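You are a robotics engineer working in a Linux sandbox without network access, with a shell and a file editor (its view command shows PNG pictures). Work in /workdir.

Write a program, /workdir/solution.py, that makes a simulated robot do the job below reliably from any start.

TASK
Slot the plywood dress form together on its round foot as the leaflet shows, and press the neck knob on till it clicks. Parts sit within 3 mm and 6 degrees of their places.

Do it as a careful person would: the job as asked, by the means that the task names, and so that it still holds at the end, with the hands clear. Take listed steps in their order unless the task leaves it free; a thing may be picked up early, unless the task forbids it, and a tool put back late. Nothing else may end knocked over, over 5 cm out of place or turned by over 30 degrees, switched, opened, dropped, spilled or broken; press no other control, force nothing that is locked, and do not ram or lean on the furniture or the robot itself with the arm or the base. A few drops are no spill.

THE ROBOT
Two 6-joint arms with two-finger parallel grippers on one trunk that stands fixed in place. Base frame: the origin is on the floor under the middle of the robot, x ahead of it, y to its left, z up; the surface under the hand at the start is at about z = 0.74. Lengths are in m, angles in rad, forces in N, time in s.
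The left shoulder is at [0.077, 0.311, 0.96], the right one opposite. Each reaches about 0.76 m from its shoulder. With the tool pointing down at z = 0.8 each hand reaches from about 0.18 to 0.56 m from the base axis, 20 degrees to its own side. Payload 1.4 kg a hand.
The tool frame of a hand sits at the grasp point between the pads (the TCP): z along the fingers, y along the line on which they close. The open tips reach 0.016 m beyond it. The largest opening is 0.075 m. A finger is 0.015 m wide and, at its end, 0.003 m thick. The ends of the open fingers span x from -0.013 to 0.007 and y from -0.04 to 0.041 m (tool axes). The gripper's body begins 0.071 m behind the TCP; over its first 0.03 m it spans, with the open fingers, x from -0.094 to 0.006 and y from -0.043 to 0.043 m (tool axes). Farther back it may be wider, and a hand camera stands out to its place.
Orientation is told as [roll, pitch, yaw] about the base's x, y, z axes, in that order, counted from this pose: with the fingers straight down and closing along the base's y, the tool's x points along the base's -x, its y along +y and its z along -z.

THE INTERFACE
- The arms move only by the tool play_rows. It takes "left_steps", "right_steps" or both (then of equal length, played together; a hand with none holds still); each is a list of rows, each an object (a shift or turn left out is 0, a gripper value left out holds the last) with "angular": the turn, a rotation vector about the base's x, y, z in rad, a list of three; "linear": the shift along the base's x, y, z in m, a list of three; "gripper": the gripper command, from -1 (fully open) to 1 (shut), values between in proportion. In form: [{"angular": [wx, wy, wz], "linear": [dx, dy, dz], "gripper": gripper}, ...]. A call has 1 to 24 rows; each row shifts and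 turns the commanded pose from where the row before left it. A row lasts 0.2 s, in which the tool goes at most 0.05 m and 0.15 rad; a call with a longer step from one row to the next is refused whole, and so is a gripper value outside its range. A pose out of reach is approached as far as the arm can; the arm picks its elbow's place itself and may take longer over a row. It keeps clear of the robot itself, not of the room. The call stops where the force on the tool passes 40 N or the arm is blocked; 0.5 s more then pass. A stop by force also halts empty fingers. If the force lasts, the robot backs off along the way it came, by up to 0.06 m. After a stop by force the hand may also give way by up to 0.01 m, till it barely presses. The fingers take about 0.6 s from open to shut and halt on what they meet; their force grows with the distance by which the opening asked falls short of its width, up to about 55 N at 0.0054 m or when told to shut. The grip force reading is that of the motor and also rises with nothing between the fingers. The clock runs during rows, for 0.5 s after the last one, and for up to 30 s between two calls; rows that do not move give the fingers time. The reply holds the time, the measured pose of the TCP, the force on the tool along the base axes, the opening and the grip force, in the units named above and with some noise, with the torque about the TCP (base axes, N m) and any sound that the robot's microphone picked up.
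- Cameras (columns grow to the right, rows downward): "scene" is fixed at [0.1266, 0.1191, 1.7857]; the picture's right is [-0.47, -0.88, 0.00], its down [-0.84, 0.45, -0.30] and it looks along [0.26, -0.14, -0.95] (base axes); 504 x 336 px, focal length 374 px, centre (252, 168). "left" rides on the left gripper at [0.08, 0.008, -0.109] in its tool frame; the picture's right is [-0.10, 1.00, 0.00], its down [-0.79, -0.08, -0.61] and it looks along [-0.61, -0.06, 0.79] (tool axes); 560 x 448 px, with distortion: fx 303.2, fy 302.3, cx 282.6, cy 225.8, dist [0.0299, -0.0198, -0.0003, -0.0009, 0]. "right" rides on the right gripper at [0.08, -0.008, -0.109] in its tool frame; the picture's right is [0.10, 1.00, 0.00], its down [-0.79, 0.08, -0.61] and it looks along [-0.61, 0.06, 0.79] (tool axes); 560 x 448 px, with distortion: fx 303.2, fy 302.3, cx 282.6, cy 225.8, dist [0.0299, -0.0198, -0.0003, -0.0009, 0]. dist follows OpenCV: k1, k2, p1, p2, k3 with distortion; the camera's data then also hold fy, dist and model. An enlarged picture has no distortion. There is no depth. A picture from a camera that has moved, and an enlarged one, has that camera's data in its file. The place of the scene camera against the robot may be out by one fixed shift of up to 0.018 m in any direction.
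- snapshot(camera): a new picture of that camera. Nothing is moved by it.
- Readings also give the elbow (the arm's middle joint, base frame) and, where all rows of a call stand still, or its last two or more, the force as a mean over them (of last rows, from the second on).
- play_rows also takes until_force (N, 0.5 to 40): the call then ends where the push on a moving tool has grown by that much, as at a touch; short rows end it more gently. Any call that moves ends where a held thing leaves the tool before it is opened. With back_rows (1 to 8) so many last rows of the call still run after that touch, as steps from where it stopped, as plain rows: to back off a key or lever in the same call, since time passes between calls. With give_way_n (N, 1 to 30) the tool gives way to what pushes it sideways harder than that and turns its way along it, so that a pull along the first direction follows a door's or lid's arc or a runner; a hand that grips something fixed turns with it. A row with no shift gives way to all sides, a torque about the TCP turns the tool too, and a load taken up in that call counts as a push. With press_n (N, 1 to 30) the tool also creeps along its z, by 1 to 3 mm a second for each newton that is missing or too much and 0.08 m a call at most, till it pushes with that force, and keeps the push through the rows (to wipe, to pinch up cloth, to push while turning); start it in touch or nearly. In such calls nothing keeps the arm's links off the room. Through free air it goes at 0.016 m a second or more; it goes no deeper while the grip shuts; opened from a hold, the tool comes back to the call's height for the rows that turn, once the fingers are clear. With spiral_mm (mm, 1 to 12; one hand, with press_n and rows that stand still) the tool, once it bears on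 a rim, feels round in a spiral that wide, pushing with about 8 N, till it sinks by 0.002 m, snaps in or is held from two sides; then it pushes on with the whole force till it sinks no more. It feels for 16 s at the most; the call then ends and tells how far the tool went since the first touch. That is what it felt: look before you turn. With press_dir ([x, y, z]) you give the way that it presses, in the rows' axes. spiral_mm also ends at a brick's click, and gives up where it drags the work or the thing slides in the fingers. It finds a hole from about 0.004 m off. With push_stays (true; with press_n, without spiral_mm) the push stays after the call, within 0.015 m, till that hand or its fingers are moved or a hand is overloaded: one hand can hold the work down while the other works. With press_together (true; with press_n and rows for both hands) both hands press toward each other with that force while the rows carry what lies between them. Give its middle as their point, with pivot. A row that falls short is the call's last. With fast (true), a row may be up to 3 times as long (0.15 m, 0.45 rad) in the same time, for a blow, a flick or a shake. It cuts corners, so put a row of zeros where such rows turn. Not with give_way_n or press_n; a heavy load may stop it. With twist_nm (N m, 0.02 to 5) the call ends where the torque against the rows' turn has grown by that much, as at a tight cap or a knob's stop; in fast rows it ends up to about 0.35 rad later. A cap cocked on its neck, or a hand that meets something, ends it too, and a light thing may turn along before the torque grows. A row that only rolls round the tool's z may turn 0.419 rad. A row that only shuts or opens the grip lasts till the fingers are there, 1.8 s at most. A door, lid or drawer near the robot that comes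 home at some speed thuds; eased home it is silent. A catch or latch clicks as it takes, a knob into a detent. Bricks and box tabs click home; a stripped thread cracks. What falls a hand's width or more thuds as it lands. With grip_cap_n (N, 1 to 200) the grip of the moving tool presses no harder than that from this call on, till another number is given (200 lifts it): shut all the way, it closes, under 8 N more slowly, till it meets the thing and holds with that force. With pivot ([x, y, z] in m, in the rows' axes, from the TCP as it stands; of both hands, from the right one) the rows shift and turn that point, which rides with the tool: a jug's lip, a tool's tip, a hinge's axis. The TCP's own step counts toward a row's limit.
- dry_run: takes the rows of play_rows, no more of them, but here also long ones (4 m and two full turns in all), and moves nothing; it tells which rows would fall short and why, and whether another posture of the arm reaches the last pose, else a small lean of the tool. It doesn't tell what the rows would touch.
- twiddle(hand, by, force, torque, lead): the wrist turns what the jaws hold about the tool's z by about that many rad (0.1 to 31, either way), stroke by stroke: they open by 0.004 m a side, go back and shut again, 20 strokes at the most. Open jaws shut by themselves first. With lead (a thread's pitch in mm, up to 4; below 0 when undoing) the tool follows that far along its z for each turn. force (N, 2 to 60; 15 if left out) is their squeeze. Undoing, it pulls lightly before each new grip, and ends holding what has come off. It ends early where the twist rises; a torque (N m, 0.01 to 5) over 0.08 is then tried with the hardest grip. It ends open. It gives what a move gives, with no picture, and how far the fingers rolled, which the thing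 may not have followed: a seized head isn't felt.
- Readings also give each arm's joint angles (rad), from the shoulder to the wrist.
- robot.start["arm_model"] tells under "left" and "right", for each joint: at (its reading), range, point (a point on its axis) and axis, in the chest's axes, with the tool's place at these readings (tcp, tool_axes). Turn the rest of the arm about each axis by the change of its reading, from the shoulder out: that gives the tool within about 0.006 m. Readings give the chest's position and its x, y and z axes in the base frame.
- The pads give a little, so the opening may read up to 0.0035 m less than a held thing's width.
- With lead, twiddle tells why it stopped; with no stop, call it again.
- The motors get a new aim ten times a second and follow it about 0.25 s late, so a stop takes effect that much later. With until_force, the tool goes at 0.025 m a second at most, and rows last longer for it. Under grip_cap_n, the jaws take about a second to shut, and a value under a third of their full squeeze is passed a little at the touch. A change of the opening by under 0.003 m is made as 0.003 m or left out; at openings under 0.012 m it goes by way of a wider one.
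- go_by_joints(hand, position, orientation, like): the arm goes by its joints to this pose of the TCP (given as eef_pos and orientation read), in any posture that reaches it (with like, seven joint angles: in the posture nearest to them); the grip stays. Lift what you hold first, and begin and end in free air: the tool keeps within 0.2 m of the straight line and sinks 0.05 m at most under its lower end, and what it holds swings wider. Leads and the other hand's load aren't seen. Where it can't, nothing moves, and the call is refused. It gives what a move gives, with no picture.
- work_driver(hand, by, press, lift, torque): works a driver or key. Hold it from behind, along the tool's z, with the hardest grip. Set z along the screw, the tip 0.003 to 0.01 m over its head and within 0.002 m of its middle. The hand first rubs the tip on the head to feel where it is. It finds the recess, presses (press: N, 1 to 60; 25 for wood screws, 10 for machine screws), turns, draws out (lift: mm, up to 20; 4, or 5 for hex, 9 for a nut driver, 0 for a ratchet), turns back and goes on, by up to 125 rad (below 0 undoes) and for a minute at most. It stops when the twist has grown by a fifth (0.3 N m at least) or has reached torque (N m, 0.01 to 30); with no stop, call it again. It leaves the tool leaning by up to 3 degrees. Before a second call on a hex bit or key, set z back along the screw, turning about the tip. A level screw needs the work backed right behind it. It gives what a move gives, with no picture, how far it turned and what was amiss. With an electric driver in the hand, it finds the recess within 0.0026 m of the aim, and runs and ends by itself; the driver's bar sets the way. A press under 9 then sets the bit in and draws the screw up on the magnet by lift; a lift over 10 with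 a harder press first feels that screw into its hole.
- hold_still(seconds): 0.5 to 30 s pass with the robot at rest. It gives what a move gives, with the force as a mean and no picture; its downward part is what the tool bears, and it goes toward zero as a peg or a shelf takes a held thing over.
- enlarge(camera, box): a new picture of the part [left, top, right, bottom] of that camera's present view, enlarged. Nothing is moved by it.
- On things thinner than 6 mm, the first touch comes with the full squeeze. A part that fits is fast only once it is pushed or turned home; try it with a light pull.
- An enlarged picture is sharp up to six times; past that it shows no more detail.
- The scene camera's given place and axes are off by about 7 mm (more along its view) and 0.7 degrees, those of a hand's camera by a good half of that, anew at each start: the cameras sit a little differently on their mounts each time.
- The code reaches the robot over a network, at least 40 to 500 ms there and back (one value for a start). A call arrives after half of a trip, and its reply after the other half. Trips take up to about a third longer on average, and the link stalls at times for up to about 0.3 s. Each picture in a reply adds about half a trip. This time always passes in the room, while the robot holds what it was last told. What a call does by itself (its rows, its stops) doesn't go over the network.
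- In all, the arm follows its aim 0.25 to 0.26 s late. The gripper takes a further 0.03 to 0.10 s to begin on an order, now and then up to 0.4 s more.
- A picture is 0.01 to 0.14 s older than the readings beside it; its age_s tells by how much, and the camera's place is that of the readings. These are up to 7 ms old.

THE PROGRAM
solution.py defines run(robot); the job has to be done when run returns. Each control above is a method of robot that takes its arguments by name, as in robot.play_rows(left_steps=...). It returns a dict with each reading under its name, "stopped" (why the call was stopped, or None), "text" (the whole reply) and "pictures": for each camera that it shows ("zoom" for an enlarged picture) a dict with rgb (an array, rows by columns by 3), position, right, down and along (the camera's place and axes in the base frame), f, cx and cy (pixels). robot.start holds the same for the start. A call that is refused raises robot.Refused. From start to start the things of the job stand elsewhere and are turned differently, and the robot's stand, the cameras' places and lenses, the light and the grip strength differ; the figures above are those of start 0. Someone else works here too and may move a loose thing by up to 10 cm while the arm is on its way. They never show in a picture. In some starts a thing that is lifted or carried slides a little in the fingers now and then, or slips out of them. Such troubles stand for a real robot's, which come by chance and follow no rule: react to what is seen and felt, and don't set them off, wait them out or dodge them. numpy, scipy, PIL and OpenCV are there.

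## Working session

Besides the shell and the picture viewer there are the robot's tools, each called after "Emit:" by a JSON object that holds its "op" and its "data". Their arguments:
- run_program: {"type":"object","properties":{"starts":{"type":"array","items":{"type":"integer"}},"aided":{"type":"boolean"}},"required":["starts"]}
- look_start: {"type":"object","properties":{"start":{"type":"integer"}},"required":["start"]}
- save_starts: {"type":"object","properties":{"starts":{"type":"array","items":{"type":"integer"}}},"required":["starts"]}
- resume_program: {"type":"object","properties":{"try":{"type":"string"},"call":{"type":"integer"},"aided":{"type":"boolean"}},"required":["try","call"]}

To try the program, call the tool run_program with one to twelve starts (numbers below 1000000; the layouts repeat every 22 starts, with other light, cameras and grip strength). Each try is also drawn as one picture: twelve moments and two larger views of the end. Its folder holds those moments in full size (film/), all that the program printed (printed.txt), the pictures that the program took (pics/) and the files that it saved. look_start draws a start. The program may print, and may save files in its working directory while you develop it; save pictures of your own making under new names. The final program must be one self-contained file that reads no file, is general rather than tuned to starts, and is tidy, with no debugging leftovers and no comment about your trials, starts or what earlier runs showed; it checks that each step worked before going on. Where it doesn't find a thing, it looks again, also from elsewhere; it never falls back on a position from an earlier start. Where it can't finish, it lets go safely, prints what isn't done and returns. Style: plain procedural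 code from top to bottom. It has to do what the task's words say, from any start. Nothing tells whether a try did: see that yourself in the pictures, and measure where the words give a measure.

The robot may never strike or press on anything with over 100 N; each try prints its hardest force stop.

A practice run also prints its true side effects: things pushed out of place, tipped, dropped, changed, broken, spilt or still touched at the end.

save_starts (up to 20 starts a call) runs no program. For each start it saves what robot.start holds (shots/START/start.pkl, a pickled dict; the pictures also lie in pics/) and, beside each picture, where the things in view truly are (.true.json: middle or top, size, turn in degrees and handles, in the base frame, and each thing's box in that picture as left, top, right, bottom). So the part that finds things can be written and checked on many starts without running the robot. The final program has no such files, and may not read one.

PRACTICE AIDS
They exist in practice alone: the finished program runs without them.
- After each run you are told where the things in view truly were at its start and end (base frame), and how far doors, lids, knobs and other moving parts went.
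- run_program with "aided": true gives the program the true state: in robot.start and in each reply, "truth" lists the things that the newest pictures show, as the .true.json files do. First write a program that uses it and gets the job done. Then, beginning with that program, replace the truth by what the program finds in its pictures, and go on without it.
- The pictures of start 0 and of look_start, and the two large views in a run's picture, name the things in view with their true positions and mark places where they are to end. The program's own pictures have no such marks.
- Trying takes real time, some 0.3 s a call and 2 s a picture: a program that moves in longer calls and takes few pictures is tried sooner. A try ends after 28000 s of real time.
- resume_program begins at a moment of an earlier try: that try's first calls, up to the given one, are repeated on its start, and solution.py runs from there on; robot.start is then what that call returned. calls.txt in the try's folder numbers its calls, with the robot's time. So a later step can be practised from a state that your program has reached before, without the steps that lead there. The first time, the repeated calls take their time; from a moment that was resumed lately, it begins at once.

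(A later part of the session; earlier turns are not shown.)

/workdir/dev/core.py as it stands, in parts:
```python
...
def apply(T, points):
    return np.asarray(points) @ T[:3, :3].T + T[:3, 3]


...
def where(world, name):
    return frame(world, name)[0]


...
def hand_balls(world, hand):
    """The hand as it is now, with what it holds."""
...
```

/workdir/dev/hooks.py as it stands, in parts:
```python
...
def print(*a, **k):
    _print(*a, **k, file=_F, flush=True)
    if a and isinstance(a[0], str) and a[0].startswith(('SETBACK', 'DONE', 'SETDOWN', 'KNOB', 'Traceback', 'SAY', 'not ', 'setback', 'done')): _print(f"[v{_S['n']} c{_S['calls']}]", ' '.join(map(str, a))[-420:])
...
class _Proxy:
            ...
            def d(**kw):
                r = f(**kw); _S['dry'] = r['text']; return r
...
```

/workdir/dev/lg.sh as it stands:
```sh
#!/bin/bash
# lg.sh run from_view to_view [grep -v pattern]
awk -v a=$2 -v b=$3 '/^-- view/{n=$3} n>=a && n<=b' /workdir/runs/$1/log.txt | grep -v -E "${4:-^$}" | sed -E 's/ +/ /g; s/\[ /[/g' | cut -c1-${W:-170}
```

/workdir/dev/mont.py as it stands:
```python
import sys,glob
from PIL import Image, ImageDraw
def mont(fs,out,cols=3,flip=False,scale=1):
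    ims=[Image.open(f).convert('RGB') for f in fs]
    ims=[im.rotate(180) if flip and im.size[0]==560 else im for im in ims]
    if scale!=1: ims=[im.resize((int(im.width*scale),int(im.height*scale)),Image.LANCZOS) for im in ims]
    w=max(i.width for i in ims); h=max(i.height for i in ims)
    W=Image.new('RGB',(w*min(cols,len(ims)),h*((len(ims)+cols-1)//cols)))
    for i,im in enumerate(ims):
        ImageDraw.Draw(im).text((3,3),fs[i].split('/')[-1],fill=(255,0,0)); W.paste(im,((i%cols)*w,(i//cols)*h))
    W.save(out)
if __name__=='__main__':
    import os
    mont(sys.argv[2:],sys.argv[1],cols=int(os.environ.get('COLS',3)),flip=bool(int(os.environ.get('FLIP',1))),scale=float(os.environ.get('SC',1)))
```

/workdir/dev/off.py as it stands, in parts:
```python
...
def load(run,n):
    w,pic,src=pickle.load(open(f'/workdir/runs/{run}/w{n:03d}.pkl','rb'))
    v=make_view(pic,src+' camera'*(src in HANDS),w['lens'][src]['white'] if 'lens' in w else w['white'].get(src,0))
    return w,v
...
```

```bash
cd /workdir; sed -i "s/>=31\]/>=int(sys.argv[1])]/" /tmp/st.py; python3 /tmp/st.py 53 | cut -c1-700; W=140 dev/lg.sh 053_start81003 147 158 "saw +(foot|short|large|middle|small)" | head -60
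```

```text
8 Counter({'narrow bodice': 289, 'tall skirt': 97, 'wide bodice': 84, 'large hoop': 66, 'middle hoop': 64, 'small hoop': 59, 'short skirt': 49, 'knob': 32}) Counter() Counter({'wide bodice': 13, 'narrow bodice': 12, 'short skirt': 8, 'tall skirt': 8, 'large hoop': 8, 'middle hoop': 8, 'small hoop': 8, 'knob': 7})
[]
tall skirt 4
    053:81003 58 11.2 0.45 0.37 (17.4, 0.6, 0.48)
    053:82001 53 10.8 0.79 0.84 (15.4, 0.32, 0.18)
    053:82001 59 10.9 0.59 0.63 (16.9, 0.8, 0.37)
    053:90012 62 9.4 0.33 0.42 (17.5, 0.13, 0.25)
wide bodice 1
    053:81003 156 12.0 2.18 1.45 (15.1, 0.6, 0.1)
-- view 147 right f=922 call 411 t=543
 saw wide bodice n1 sup 0.95 col 1.00 share 0.87 off [0.05 -0.08 0. ] [0.56 0.07 -0.51]
 saw tall skirt n1 sup 0.90 col 0.61 share 0.28 off [-0.18 0.03 0.42] [0.04 0.02 -0.37]
-- view 148 left f=564 call 412 t=544
 saw wide bodice n1 sup 0.91 col 1.00 share 0.94 off [-0.13 -0.06 -0.42] [0.11 0.09 0.03]
LOWER wide bodice True h 25.6 aside 1.71 angle 0.31 lag 4.5
 play left 6 rows [1.1 -0.43 2.37] at [578.5 22.6 979.6] F [3.6, -2.3, 2.1] open 0.0147 lag 4 
 play left 6 rows [0.2 0.78 -0.92] at [578.4 22.9 979.7] F [-7.8, 5.6, -1.7] open 0.0147 lag 3 
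-- view 149 right f=923 call 415 t=547
 saw wide bodice n1 sup 0.96 col 1.00 share 0.85 off [0.06 -0.01 0.08] [0.13 -0.4 1.05]
 saw tall skirt n1 sup 0.87 col 0.58 share 0.30 off [-0.1 0.08 0.44] [-0.03 0.01 -0.46]
-- view 150 left f=564 call 416 t=548
 saw wide bodice n1 sup 0.92 col 1.00 share 0.94 off [-0.13 -0.04 -0.41] [0.08 0.07 -0.01]
LOWER wide bodice True h 29.9 aside 0.16 angle 0.16 lag 2.7
 play left 3 rows [0.05 0.05 -13.96] at [579.2 22.8 968.7] F [0.3, 0.0, 1.0] open 0.0147 lag 2 
-- view 151 right f=930 call 418 t=550
 saw wide bodice n1 sup 0.94 col 1.00 share 0.83 off [0.15 0.06 -0.01] [-0.28 0.42 -0.55]
 saw tall skirt n1 sup 0.85 col 0.45 share 0.26 off [-0.15 0.17 0.48] [0.02 0.09 -0.2 ]
-- view 152 left f=564 call 419 t=552
 saw wide bodice n1 sup 0.95 col 1.00 share 0.92 off [-0.1 -0.02 -0.3 ] [0.02 0.03 0.02]
LOWER wide bodice True h 18.4 aside 0.99 angle 0.34 lag 2.3
 play left 5 rows [-0.27 0.51 -2.44] at [578.2 24. 964.8] F [0.0, -0.7, 0.0] open 0.0147 lag 1 
 play left 6 rows [0.74 -0.68 1.48] at [579.2 23.4 965.4] F [-0.1, -0.7, 0.2] open 0.0147 lag 2 
-- view 153 right f=930 call 422 t=555
 saw wide bodice n1 sup 0.95 col 1.00 share 0.80 off [0.01 0.12 -0.03] [-0.56 0.18 0.03]
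 saw tall skirt n3 sup 0.82 col 0.44 share 0.26 off [-0.15 -0.03 0.39] [-0.09 0.08 -0.21]
-- view 154 left f=564 call 423 t=556
 saw wide bodice n1 sup 0.93 col 1.00 share 0.88 off [-0.06 -0.06 -0.23] [0.07 0.08 0.02]
LOWER wide bodice True h 15.1 aside 0.60 angle 0.10 lag 2.2
 play left 4 rows [-0.76 -0.14 -16.16] at [581.8 21.9 962.3] F [2.0, -1.8, 3.9] open 0.0147 lag 12 
-- view 155 right f=935 call 425 t=558
 saw wide bodice n1 sup 0.95 col 0.98 share 0.82 off [1.75 -0.42 -0.06] [0.03 2.58 0.73]
 MISS tall skirt n1 sup 0.88 col 0.47 share 0.25 off [0.62 1.18 -0.25] [0.06 -0.31 -0.49]
-- view 156 left f=558 call 426 t=560
 saw wide bodice n1 sup 0.93 col 0.99 share 0.90 off [-0.19 -0.09 -0.6 ] [-0.46 -0.94 0.05]
LOWER wide bodice False h 12.0 aside 2.18 angle 1.45 lag 12.5
setback: the wide bodice is not to be seen over the tall skirt
 play left 2 rows [4.73 -1.71 11.39] at [582.7 21.2 963.6] F [1.4, -1.8, 1.6] open 0.0147 lag 2 
 play left 1 rows [0. 0. 0.] 1.0 at [582.7 21.2 963.4] F [-1.4, 0.3, 1.1] open 0.0147 lag 0 
 play left 4 rows [-0.03 0.31 24.87] at [582.8 21.6 983.2] F [-2.3, 1.6, -1.5] open 0.0147 lag 5 
-- view 157 left f=529 call 430 t=564
 saw wide bodice n1 sup 0.92 col 1.00 share 0.94 off [-0.11 -0.07 -1.09] [0.01 -0.83 -0.14]
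 play right 1 rows [1.02 0.3 1.56] at [543. -179. 1006.9] F [-1.7, 1.1, -1.1] open 0.075 lag 1 
 play right 38 rows [-63.3 39.78 -106. ] at [480.8 -138.7 902.7] F [0.4, -0.8, 0.9] open 0.075 lag 2 
-- view 158 right f=718 call 435 t=573
 saw tall skirt n1 sup 0.86 col 0.45 share 0.39 off [-0.35 -0.17 0.45] [0.24 0.19 -0.25]
 play right 16 rows [-183.87 -287.68 88.14] at [296.4 -425.7 987.6] F [1.3, 0.0, 0.8] open 0.075 lag 2 
 play left 1 rows [-3.23 1.17 3.72] at [581.1 23.4 990.5] F [-1.7, 1.7, -1.7] open 0.0147 lag 2 
 play right 23 rows [246.9 247.01 15.83] at [543.9 -181.4 1006.4] F [6.6, -0.9, 2.8] open 0.075 lag 2 
```

```bash
cd /workdir; W=260 dev/lg.sh 053_start90015 1038 1039 "saw|MISS" | head -12; W=260 dev/lg.sh 053_start90015 465 466 "saw|MISS" | head; grep -n "held up" -B4 runs/052_start82000/log.txt | cut -c1-250; grep -h "blocked" runs/0[45]*/log.txt | grep -v SAY | cut -c1-230 | head
```

```text
-- view 1038 left f=523 call 3418 t=4079
-- view 1039 scene f=2033 call 3419 t=4080
 play left 21 rows [-120.5 -100.75 73.32] at [301.2 423.9 991.3] F [2.7, 1.4, 1.6] open 0.0751 lag 1 
 play right 20 rows [-79.67 -215.36 -68.81] at [248.5 -608.4 978.3] F [-0.1, 1.3, 1.6] open 0.0751 lag 0 stopped in row 20 (right hand): the arm was blocked (hand on something outside); the commanded pose is now the measured one 
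SAY stopped in row 20 (right hand): the arm was blocked (hand on something outside); the commanded pose is now the measured one []
 play right 1 rows [0. 0. 0.] at [248.5 -608.9 978.1] F [-1.7, 1.6, 0.3] open 0.0751 lag 1 
setback: the right hand was held up
 play left 1 rows [-0.21 0.57 -0.19] at [300.9 423.7 990.7] F [-0.6, -0.8, -0.6] open 0.0751 lag 1 
 play right 1 rows [0. 0. 0.] at [248.5 -608.9 978.1] F [0.5, 2.4, 1.0] open 0.0751 lag 0 
 play right 15 rows [54.96 186.93 13.32] at [301.5 -426.4 984.8] F [3.6, -2.2, 2.6] open 0.0751 lag 8 
 play right 7 rows [1.96 4.43 6.62] at [304.1 -423.9 993.2] F [2.4, -1.9, 2.7] open 0.0751 lag 8 
 play left 30 rows [30.45 -311.65 -52.88] at [331.7 112.9 939.7] F [1.0, 0.1, 1.4] open 0.0751 lag 2 
-- view 465 right f=529 call 1525 t=1676
-- view 466 scene f=2076 call 1526 t=1677
 play right 21 rows [220.37 -40.01 -1.26] at [247.7 -595.1 933.7] F [0.2, -0.8, 0.5] open 0.0751 lag 0 stopped in row 7 (right hand): the arm was blocked; the commanded pose is now the measured one 
SAY stopped in row 7 (right hand): the arm was blocked; the commanded pose is now the measured one []
 play right 1 rows [0. 0. 0.] at [248.2 -595.8 933.6] F [-0.2, 0.2, -0.8] open 0.0751 lag 1 
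setback: the right hand was held up
 play left 1 rows [1.51 -1.06 0.01] at [300.1 420. 991.1] F [-1.3, 0.0, -1.0] open 0.0751 lag 1 
 play right 1 rows [0.1 -0.1 0. ] at [248.3 -595.9 933.6] F [-0.5, 0.8, 0.2] open 0.0751 lag 0 
 play right 17 rows [52.32 173.64 57.81] at [302.3 -425.7 991.3] F [1.6, -1.6, 2.1] open 0.0751 lag 4 
 play left 30 rows [31.81 -308.32 -53. ] at [334.2 112. 940.5] F [0.8, -1.2, 0.3] open 0.0751 lag 3 
443-   play left 1 rows [0. 0. 0.] -1.0 at [451.5 242.8 948. ] F [-1.6, -0.5, -0.5] open 0.0752 lag 0   
444-   play left 6 rows [ 0.27 -0.06 40.04]  at [451.6 242.5 979.4] F [-0.4, 0.2, -0.4] open 0.0752 lag 0   ['left hand out of reach, approached as far as the arm can: row 6 (row 6: joint 4 at its end (1 is at the shoulder); short by 0.007 m and 0.0 
445-SAY None ['left hand out of reach, approached as far as the arm can: row 6 (row 6: joint 4 at its end']
446-   play left 1 rows [0. 0. 0.]  at [451.6 242.5 979.4] F [-0.8, 0.2, -0.7] open 0.0752 lag 0   
447:setback: the left hand was held up
   play right 21 rows [220.37 -40.01  -1.26]  at [ 247.7 -595.1  933.7] F [0.2, -0.8, 0.5] open 0.0751 lag 0 stopped in row 7 (right hand): the arm was blocked; the commanded pose is now the measured one  
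   play right 20 rows [ -79.67 -215.36  -68.81]  at [ 248.5 -608.4  978.3] F [-0.1, 1.3, 1.6] open 0.0751 lag 0 stopped in row 20 (right hand): the arm was blocked (hand on something outside); the commanded pose is now the measure
```

```bash
cd /workdir/runs/053_start90015; grep -n "^-- view" log.txt | awk '$3>=455 && $3<=467' | head -0; FLIP=0 COLS=3 SC=0.9 python3 /workdir/dev/mont.py /tmp/m1.png pics/000_scene.png v463.jpg v465.jpg v466.jpg pics/000_right.png ../051_start91010/pics/000_scene.png; grep -h "play right" ../0[45]*/log.txt | sed -E 's/.* at \[ *([-0-9.]+) +([-0-9.]+) +([-0-9.]+) *\].*/\1 \2 \3/' | awk '$2<-500{k=int(-$2/20)*20; c[k]++} END{for(k in c) print k, c[k]}' | sort -n | tr '\n' ';'; echo; grep -h "play left" ../0[45]*/log.txt | sed -E 's/.* at \[ *([-0-9.]+) +([-0-9.]+) +([-0-9.]+) *\].*/\1 \2 \3/' | awk '$2>500{k=int($2/20)*20; c[k]++} END{for(k in c) print k, c[k]}' | sort -n | tr '\n' ';'
```

```text
500 11;520 19;540 22;560 14;580 15;600 9;
500 28;520 16;540 5;580 1;600 1;
```

View /tmp/m1.png

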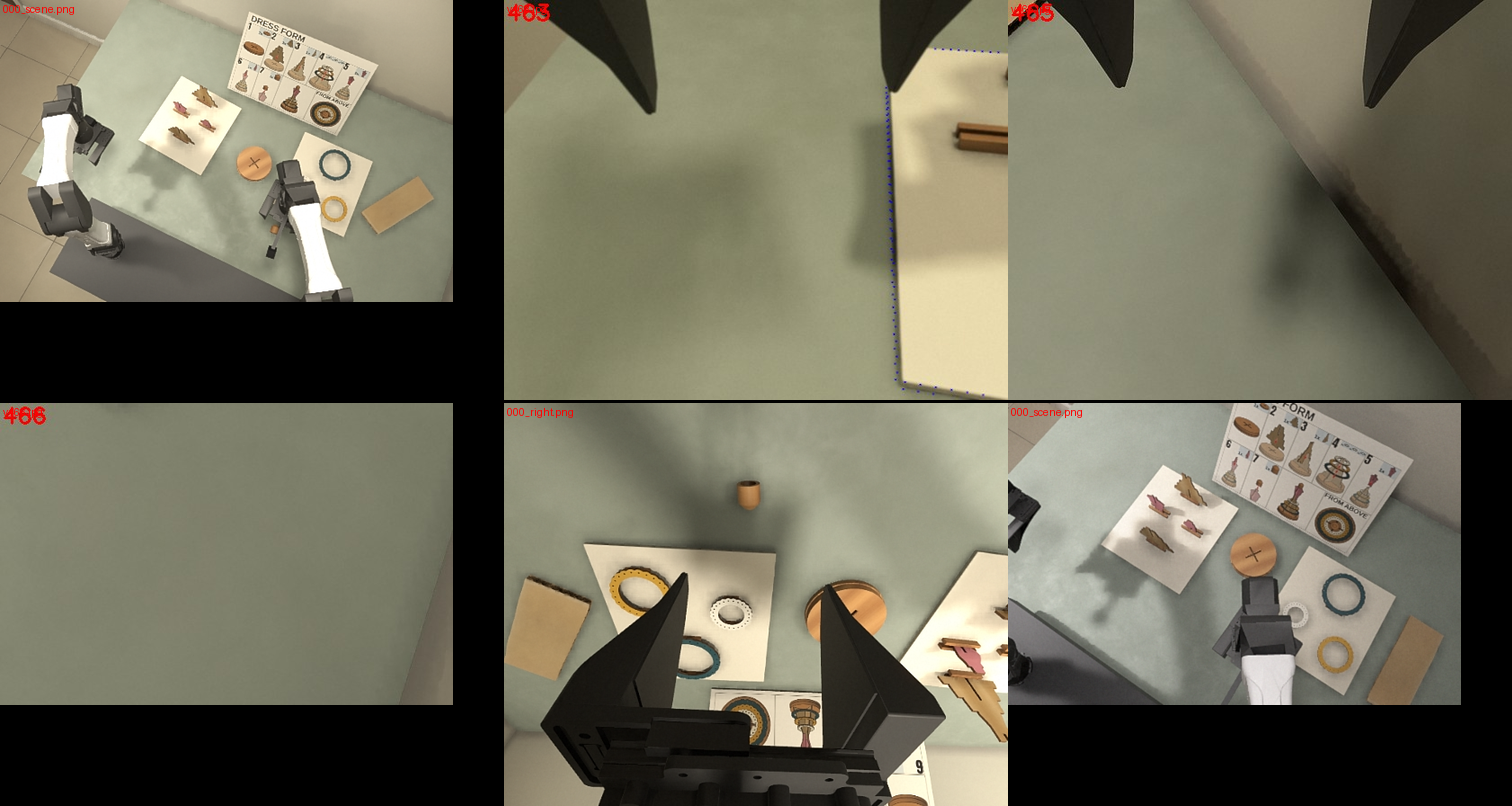

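```bash
cd /workdir; ls shots | sort -n | tr '\n' ' '; cat > /tmp/e3.py <<'EOF'
import json,glob,numpy as np,cv2
ims=[]
for k in range(22):
    fs=[f for f in glob.glob('/workdir/runs/0[345]*/pics/000_scene.json') if int(f.split('start')[1].split('/')[0])%22==k]
    f=fs[0]; d=json.load(open(f)); im=cv2.imread(f[:-4]+'png')
    X,Y=np.meshgrid(np.arange(1.0,0.1,-0.005),np.arange(0.85,-0.85,-0.005),indexing='ij')
    P=np.dstack([X,Y,0*X+0.74])-d['position']; z=P@d['along']
    top=cv2.remap(im,(P@d['right']/z*d['f']+d['cx']).astype(np.float32),(P@d['down']/z*d['f']+d['cy']).astype(np.float32),cv2.INTER_LINEAR)
    for y in (0.6,-0.6,-0.7): c=int((0.85-y)/0.005); top[::6,c]=(0,0,255)
    top[int(0.3/0.005),::6]=(0,0,255)
    cv2.putText(top,str(k),(3,15),0,0.5,(0,255,255),1); ims.append(top)
ims+=[0*ims[0]]*3
cv2.imwrite('/tmp/m1.png',np.vstack([np.hstack(ims[i:i+5]) for i in range(0,25,5)]))
EOF
python3 /tmp/e3.py
```

```text
0 1 2 3 4 5 6 7 8 9 10 11 12 13 14 15 16 17 18 19 
```

View /tmp/m1.png

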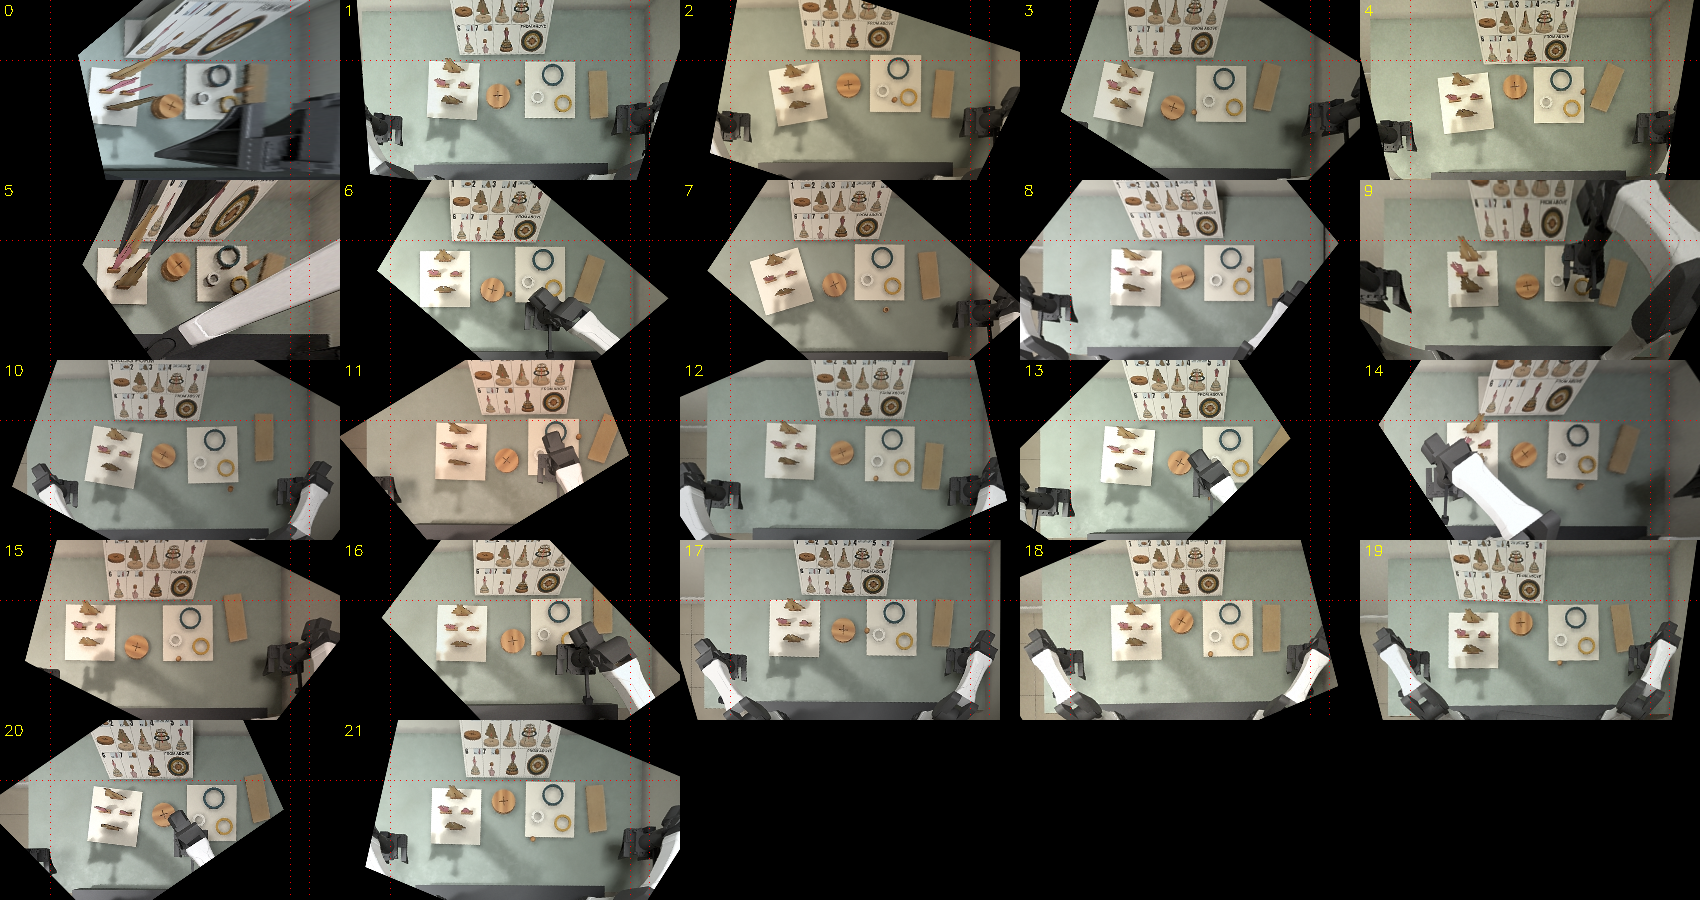

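```bash
cd /workdir/dev; export PYTHONPATH=$PYTHONPATH:/workdir/dev OMP_NUM_THREADS=1; cat > /tmp/e4.py <<'EOF'
from off import *
w,v=load('053_start90015',465); b=hand_balls(w,'right'); P=apply(where(w,'right'),b[:,:3]); print('y extent',(P[:,1]-b[:,3]).min())
edge=[(200/0.9,2/0.9),(465/0.9,398/0.9)]
for u,vv in edge:
    px=np.array([559-u,447-vv]); r=where(w,'right camera'); d=r[:3,:3]@np.r_[(px-v['centre'])/v['f'],1]; print(r[:3,3]+d*(0.74-r[2,3])/d[2])
EOF
python3 /tmp/e4.py; cd ..; W=150 dev/lg.sh 053_start82002 183 232 "saw|MISS|view|  no " | grep -v "play" | cut -c1-220 | head -40
```

```text
y extent -0.6801711251229297
[ 0.54 -0.7   0.74]
[ 0.13 -0.68  0.74]
LOWER wide bodice True h 0.2 aside 0.68 angle 0.47 lag 4.8
LOWER wide bodice True h 0.2 aside 0.20 angle 0.28 lag 3.1
PLAN narrow bodice left width 16 grip pitch 60 heading 60 tool tilt 29 part tilt 89
setback: the narrow bodice is not where it was
 FOUND narrow bodice [(0.97, 1.0, 0.75), (0.61, 0.95, 0.71), (0.12, 1.0, 0.74), (0.18, 0.96, 0.69), (0.38, 0.91, 0.88), (0.45, 0.92, 0.76), (0.95, 1.0
PLAN narrow bodice left width 16 grip pitch 90 heading -153 tool tilt 11 part tilt 94
 DRY left True left hand would fall short: row 17, 18, 19 (row 17: the arm would meet the robot's body; short by 0.013 m and 0.0 rad; no clear posture
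 DRY left True left hand would fall short: row 17, 18, 19 (row 17: the arm would meet the robot's body; short by 0.013 m and 0.0 rad; no clear posture
 DRY left True left hand would fall short: row 16, 17, 18, 19 (row 16: the arm would meet the robot's body; short by 0.007 m and 0.0 rad; no clear pos
 DRY left True left hand would fall short: row 15, 16, 17, 18, 19 (row 15: the arm would meet the robot's body; short by 0.01 m and 0.0 rad; no clear 
 DRY left True left hand would fall short: row 12, 13, 14, 15, 16, 17, 18 (row 12: the arm would meet the robot's body; short by 0.005 m and 0.0 rad; 
 DRY left True left hand would fall short: row 17, 18, 19 (row 17: the arm would meet the robot's body; short by 0.015 m and 0.122 rad; no clear postu
 DRY left True left hand would fall short: row 13, 14, 15 (row 13: the arm would meet the robot's body; short by 0.006 m and 0.0 rad; no clear posture
 DRY left True left hand would fall short: row 13, 14, 15 (row 13: the arm would meet the robot's body; short by 0.005 m and 0.0 rad; no clear posture
setback: the left hand has no free way
 FOUND narrow bodice [(0.94, 0.99, 0.94), (0.64, 0.94, 0.94), (0.3, 0.83, 1.0), (0.94, 0.99, 0.94), (0.63, 0.94, 0.93), (0.36, 0.84, 0.75), (0.16, 0.8
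PLAN narrow bodice left width 16 grip pitch 65 heading -153 tool tilt 24 part tilt 89
 DRY left True left hand would fall short: row 16, 17, 18, 19 (row 16: the arm would meet the robot's body; short by 0.017 m and 0.0 rad; no clear pos
 DRY left True left hand would fall short: row 15, 16, 17 (row 15: the arm would meet the robot's body; short by 0.025 m and 0.0 rad; no clear posture
 DRY left True left hand would fall short: row 16, 17, 18, 19 (row 16: the arm would meet the robot's body; short by 0.025 m and 0.0 rad; no clear pos
 DRY left True left hand would fall short: row 14, 15, 16, 17, 18, 19 (row 14: the arm would meet the robot's body; short by 0.004 m and 0.0 rad; no c
 DRY left True left hand would fall short: row 13, 14, 15, 16, 17, 18, 19 (row 13: the arm would meet the robot's body; short by 0.009 m and 0.0 rad; 
 DRY left True left hand would fall short: row 9, 10, 11, 12, 13, 14, 15, 16, 17, 18, 19 (row 9: the arm would meet the robot's body; short by 0.011 m
 DRY left True left hand would fall short: row 15, 16, 17, 18, 19 (row 15: the arm would meet the robot's body; short by 0.014 m and 0.105 rad; no cle
 DRY left True left hand would fall short: row 13, 14, 15 (row 13: the arm would meet the robot's body; short by 0.033 m and 0.0 rad; no clear posture
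setback: the left hand has no free way
 FOUND narrow bodice [(0.97, 0.99, 1.0), (0.67, 0.94, 1.0), (0.97, 0.99, 1.0), (0.3, 0.8, 1.0), (0.67, 0.94, 1.0), (0.34, 0.84, 1.0), (0.26, 0.92, 1.0
PLAN narrow bodice left width 16 grip pitch 65 heading -153 tool tilt 25 part tilt 90
 DRY left True left hand would fall short: row 16, 17, 18, 19 (row 16: the arm would meet the robot's body; short by 0.018 m and 0.0 rad; no clear pos
 DRY left True left hand would fall short: row 15, 16, 17 (row 15: the arm would meet the robot's body; short by 0.025 m and 0.0 rad; no clear posture
 DRY left True left hand would fall short: row 16, 17, 18, 19 (row 16: the arm would meet the robot's body; short by 0.026 m and 0.0 rad; no clear pos
 DRY left True left hand would fall short: row 14, 15, 16, 17, 18, 19 (row 14: the arm would meet the robot's body; short by 0.004 m and 0.0 rad; no c
 DRY left True left hand would fall short: row 13, 14, 15, 16, 17, 18, 19 (row 13: the arm would meet the robot's body; short by 0.009 m and 0.0 rad; 
 DRY left True left hand would fall short: row 9, 10, 11, 12, 13, 14, 15, 16, 17, 18, 19 (row 9: the arm would meet the robot's body; short by 0.011 m
 DRY left True left hand would fall short: row 15, 16, 17, 18, 19 (row 15: the arm would meet the robot's body; short by 0.014 m and 0.105 rad; no cle
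 DRY left True left hand would fall short: row 13, 14, 15 (row 13: the arm would meet the robot's body; short by 0.034 m and 0.0 rad; no clear posture
setback: the left hand has no free way
 FOUND narrow bodice [(0.95, 0.99, 0.95), (0.66, 0.94, 0.94), (0.96, 0.99, 0.94), (0.32, 0.88, 0.72), (0.32, 0.85, 0.99), (0.37, 0.86, 0.71), (0.31, 0
PLAN narrow bodice left width 16 grip pitch 95 heading -153 tool tilt 5 part tilt 90
 DRY left True left hand would fall short: row 17, 18, 19 (row 17: the arm would meet the robot's body; short by 0.014 m and 0.0 rad; no clear posture
```

```bash
cd /workdir/dev; ls; wc -l src/*.py; cat src/f_motion.py
```

```text
ba.py
base.py
build.sh
c1.py
cal0.pkl
cal5.pkl
cal8.pkl
core.py
ed.py
est0.py
f1.py
f2.py
f3.py
f4.py
g1.py
g2.py
g3.py
geo.py
h1.py
h2.py
h3.py
h4.py
h5.py
h6.py
hooks.py
hue.py
k0.py
k1.py
k2.py
k3.py
kin.py
kinlib.py
lead.py
lg.sh
mont.py
o0.txt
o1.py
o5.txt
o8.txt
off.py
ov0.py
p5.pkl
rect0.py
replay.py
shapes0.py
show.py
src
src_019
src_026
src_033
src_035
src_036
src_043
src_046
src_050
t1.py
t10.py
t15.py
t16.py
t17.py
t18.py
t2.py
t3.py
t4.py
t5.py
t6.py
t7.py
t8.py
t9.py
yaws.py
   94 src/a_geometry.py
  149 src/b_shapes.py
  107 src/c_arm.py
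  168 src/d_world.py
  317 src/e_vision.py
  250 src/f_motion.py
  282 src/g_finding.py
  219 src/h_grips.py
  280 src/i_handling.py
  202 src/j_task.py
 2068 total
# ---------------------------------------------------------------- motion

def cut_short(reply):
    return reply['stopped'] or 'out of reach' in reply['text']


def play(world, hand, rows, **options):
    """Run rows in calls of an allowed length and keep track of the commanded pose; returns the last reply."""
    for k in range(0, len(rows), 24):
        reply = world['robot'].play_rows(**{hand + '_steps': rows[k:k + 24]}, **options)
        world['reply'] = {**world['reply'], **reply}
        for each in HANDS:
            note_tool(world, each, read_pose(world['reply'], each))
        if cut_short(reply):
            break
    aim = world['aim'][hand]
    for row in rows:
        aim = pose(spin(row.get('angular', 0 * X)) @ aim[:3, :3], aim[:3, 3] + row.get('linear', 0))
    world['aim'][hand] = world['told'][hand] if cut_short(reply) else aim
    return reply


def row_between(A, B, share=1):
    rotation = Rotation.from_matrix(B[:3, :3] @ A[:3, :3].T).as_rotvec()
    return {'linear': ((B - A)[:3, 3] * share).tolist(), 'angular': (rotation * share).tolist()}


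def rows_between(A, B, step):
    distance, angle = apart(A, B)
    count = int(max(distance * MM / step, np.radians(angle) / min(4 * step, 0.14))) + 1
    return [row_between(A, B, 1 / count)] * count


def follow(poses, step):
    return [row for A, B in zip(poses, poses[1:]) for row in rows_between(A, B, step)]


def set_fingers(world, hand, opening):
    """Ask for an opening and return the one reached."""
    order = float(np.clip(1 - 2 * opening / WIDEST, -1, 1))
    return play(world, hand, [{'gripper': order}])[hand + '_opening']


def shut_gently(world, hand):
    """Shut the fingers with growing force and return the opening reached."""
    for force in (4, 8, 12, 200):
        play(world, hand, [{'gripper': 1}] + [{}] * 4, grip_cap_n=force)
    return world['reply'][hand + '_opening']


def lag(world, hand):
    """How many mm the tool is short of its command; the soft arm presses with a newton for every four."""
    return apart(world['told'][hand], world['aim'][hand])[0]


def slacken(world, hand):
    """Take the command back to where the tool is, so that it presses on nothing."""
    play(world, hand, rows_between(world['aim'][hand], world['told'][hand], 0.01))
    world['aim'][hand] = world['told'][hand]


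def move(world, hand, rows, leeway=15):
    """Play rows and make sure that the hand followed them and still has its load."""
    stopped, name = cut_short(play(world, hand, rows)), held_by(world, hand)
    if name and world['reply'][hand + '_opening'] < MM:
        forget(world, name)
        raise Setback(f'the {name} slipped out of the fingers')
    if stopped or lag(world, hand) > leeway:
        slacken(world, hand)
        raise Setback(f'the {hand} hand was held up')


def aim_for(world, hand, T):
    """The reading at which the tool truly has this pose."""
    return arm_chain(hand, joints_for(world, hand, T)[0])[2]


def nudge(world, hand, T, step=0.007, leeway=15):
    """Move the tool straight to a true pose."""
    move(world, hand, rows_between(world['told'][hand], aim_for(world, hand, T), step), leeway)


def settle(world, hand, T, tolerance, point=np.zeros(3), lift=0.01):
    """Bring a point of the tool within so many mm of where this pose has it, always from above.

    Friction holds each joint short of its aim, but by the same amount after every descent.
    """
    for gain in (1, 1, 0.8, 0.8, 0.6, 0.6):
        told, aim = world['told'][hand], aim_for(world, hand, T)
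        error = (apply(aim, point) - apply(told, point)) * [1, 1, 0.3] / MM
        if np.linalg.norm(error) < tolerance and apart(told, aim)[1] < 0.2 + tolerance:
            break
        leaning = max(0, (told - world['aim'][hand])[2, 3] - 0.005)
        aim = shifted(told @ from_twist(gain * to_twist(inverse(told) @ aim)), Z * leaning)
        over = shifted(aim, Z * lift)
        move(world, hand, rows_between(told, over, 0.008) + rows_between(over, aim, 0.003))


def rise(world, hand, height):
    nudge(world, hand, shifted(where(world, hand), Z * height))


def other_hand(hand):
    return next(each for each in HANDS if each != hand)


def surroundings(world, hand, ignore=(), sweep=0):
    """What a hand has to keep clear of: the things as solids, and as balls the other arm, sinking by the sweep."""
    other = other_hand(hand)
    solids = [(inverse(where(world, name)), solid, middle(world, name), radius_of(name)) for name in things(world)
              if name not in ignore and world['parent'][name] != hand
              for solid in SHAPES[name]['solids'] + world['stands'].get(name, [])]
    joints = arm_chain(other, arm_joints(other, world['told'][other])[0])[0]
    arm = np.c_[np.r_[np.linspace(joints[2], joints[3], 6), joints[4:5]], np.full(7, 0.045)]
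    balls = gripper_balls(world['reply'][other + '_opening'])
    balls = np.r_[thinned(balls, 50), BALLS]
    balls = np.r_[arm, np.c_[apply(where(world, other), balls[:, :3]), balls[:, 3] + 0.015]]
    return solids, np.concatenate([balls - [0, 0, depth, 0] for depth in np.arange(0, sweep + 0.02, 0.03)])


def clearance(around, balls, T):
    """How far balls that ride with the tool at this pose stay from the table and all around."""
    solids, other_arm = around
    points, radii = apply(T, balls[:, :3]), balls[:, 3]
    gap = (points[:, 2] - radii).min() - TABLE
    for into, solid, centre, radius in solids:
        near = np.linalg.norm(points - centre, axis=1) - radii - radius < gap
        if near.any():
            gap = min(gap, (solid_distance(solid, apply(into, points[near])) - radii[near]).min())
    few = np.r_[0:len(points):17, np.nonzero(radii > 0.02)[0]]
    between = np.linalg.norm(points[few, None] - other_arm[:, :3], axis=2) - radii[few, None] - other_arm[:, 3]
    return min(gap, between.min())


def hand_balls(world, hand):
    """The hand as it is now, with what it holds."""
    balls, name = gripper_balls(world['reply'][hand + '_opening']), held_by(world, hand)
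    if not name:
        return balls
    load = apply(relative(world, hand, name)[0], thinned(SHAPES[name]['edges'], 200)[:, :3])
    return np.r_[balls, np.c_[load, np.zeros(len(load))]]


def home(hand):
    return pose(tool_axes(0, 20), (0.29, 0.42 * HANDS[hand], 0.99))


def route(world, hand, stops):
    """The joint readings along each leg of a way through these poses; no legs if one of them is out of reach."""
    corners = [joints_for(world, hand, T) for T in stops]
    if any(margin < 0.002 and apart(T, stops[0])[0] > 1 for T, (_, margin) in zip(stops, corners)):
        return []
    return [np.linspace(a, b, 2 * int(np.abs((b - a) * [0.55, 0.5, 0.45, 0.3, 0.2, 0.13]).max() / 0.024) + 3)
            for (a, _), (b, _) in zip(corners, corners[1:]) if np.any(a != b)]


def tool_poses(world, hand, readings):
    return [world['told'][hand]] + [arm_chain(hand, joints)[2] for joints in readings]


def raised(T, height):
    return shifted(T, Z * max(0, height - T[2, 3]))


def detours(hand, start, goal):
    """Stops to try between two poses: across at the height of the higher one, at others, by way of home, at random."""
    level = min(max(start[2, 3], goal[2, 3]), 0.99) * (np.linalg.norm((goal - start)[:2, 3]) > 0.03)
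    for between in ([], [home(hand)]):
        for height in sorted([level, 0, *np.arange(0.85, 1.1, 0.04)], key=lambda height: abs(height - level - 0.005)):
            yield [raised(start, height), *between, raised(goal, height)]
    for _ in range(80):
        up, down = (raised(T, RANDOM.uniform(0.75, 1)) for T in (start, goal))
        out, back = (shifted(T, RANDOM.normal(0.2 * (home(hand) - T)[:3, 3], (0.06, 0.06, 0.02))) for T in (up, down))
        yield [up, out, back, down]


def clear_ways(world, hand, goal):
    """Ways to a pose that gain room as they leave its ends: first the roomy ones, then the tight ones."""
    start, around, balls = where(world, hand), surroundings(world, hand), hand_balls(world, hand)
    ends, tight = [(T[:3, 3], clearance(around, balls, T)) for T in (start, goal)], []
    for stops in detours(hand, start, goal):
        legs, least = route(world, hand, [start, *stops, goal]), 1
        for T in (true_tool(world, hand, joints) for leg in legs for joints in leg[1:]):
            scant, ample = (min([most] + [gap - less + slope * np.linalg.norm(T[:3, 3] - end) for end, gap in ends])
                            for most, less, slope in ((0.012, 0.003, 0.1), (0.025, 0.001, 0.2)))
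            least = min(least, (clearance(around, balls, T) - scant) / (ample - scant))
            if least < 0:
                break
        if legs and least >= 1:
            yield legs
        elif legs and least >= 0:
            tight.append((least, legs))
    yield from (legs for _, legs in sorted(tight, key=lambda entry: -entry[0]))


def arms_meet(world, hand, legs, sweep):
    """Whether the robot would meet itself on these legs, or at their end while the other hand sinks by the sweep."""
    other = other_hand(hand)
    way = tool_poses(world, hand, [joints for leg in legs for joints in thinned(leg, 18 // len(legs) + 1)[1:]])
    way.append(shifted(way[-1], unit((world['told'][other] - way[-1])[:3, 3]) * 0.015 * (sweep > 0)))
    own = [row_between(A, B) for A, B in zip(way, way[1:])]
    sinking = [{'linear': [0, 0, step]} for step in [0.012] + [-(sweep + 0.015) / 4] * 4 if sweep]
    rows = {hand + '_steps': own + [{}] * len(sinking), other + '_steps': [{}] * len(own) + sinking}
    return 'would meet' in world['robot'].dry_run(**rows)['text']


def free_way(world, hand, goal, sweep=0):
    for legs in islice(clear_ways(world, hand, goal), 3 if sweep else 8):
        if not arms_meet(world, hand, legs, sweep):
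            return tool_poses(world, hand, [joints for leg in legs for joints in leg[2::2]])
    return None


def travel(world, hand, goal):
    way = free_way(world, hand, goal)
    if way is None:
        raise Setback(f'the {hand} hand has no free way')
    move(world, hand, follow(way, 0.035))
    settle(world, hand, goal, 4)


def go_home(world, hands=HANDS):
    """Take the empty hands out of the way, the higher one first."""
    for hand in sorted(hands, key=lambda hand: -world['told'][hand][2, 3]):
        if not held_by(world, hand) and apart(where(world, hand), home(hand))[0] > 15:
            travel(world, hand, home(hand))


def face_spot(world, hand, spot, distance, elevation, headings, sweep=0):
    """Bring a hand's camera to look at a spot, as nearly from this elevation and one of these headings as it can."""
    around, balls = surroundings(world, hand, sweep=sweep), hand_balls(world, hand)
    options = [(min(abs(wrapped(heading - wish)) for wish in headings) / 25 + abs(up - elevation) / 20 + farther / 0.04,
                heading, up, distance + farther)
               for heading in range(-110, 111, 10) for up in range(10, 71, 10) for farther in (0, 0.04, 0.1, 0.18)]
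    if world['reply'][hand + '_opening'] < WIDEST - 0.003 and not held_by(world, hand):
        set_fingers(world, hand, WIDEST)
    for _, heading, up, away in sorted(options):
        axes = tool_axes(heading, 67 - up)
        T = pose(axes, spot - away * turn(Z, heading) @ turn(Y, up) @ X - axes @ world['mount'][hand][:3, 3])
        if joints_for(world, hand, T)[1] > 0.012 and clearance(around, balls, T) > 0.025:
            way = free_way(world, hand, T, sweep)
            if way:
                return move(world, hand, follow(way, 0.035))
    raise Setback(f'the {hand} camera cannot be brought to look')


def azimuth(hand, spot):
    return heading_of(spot - shoulder(hand))
```

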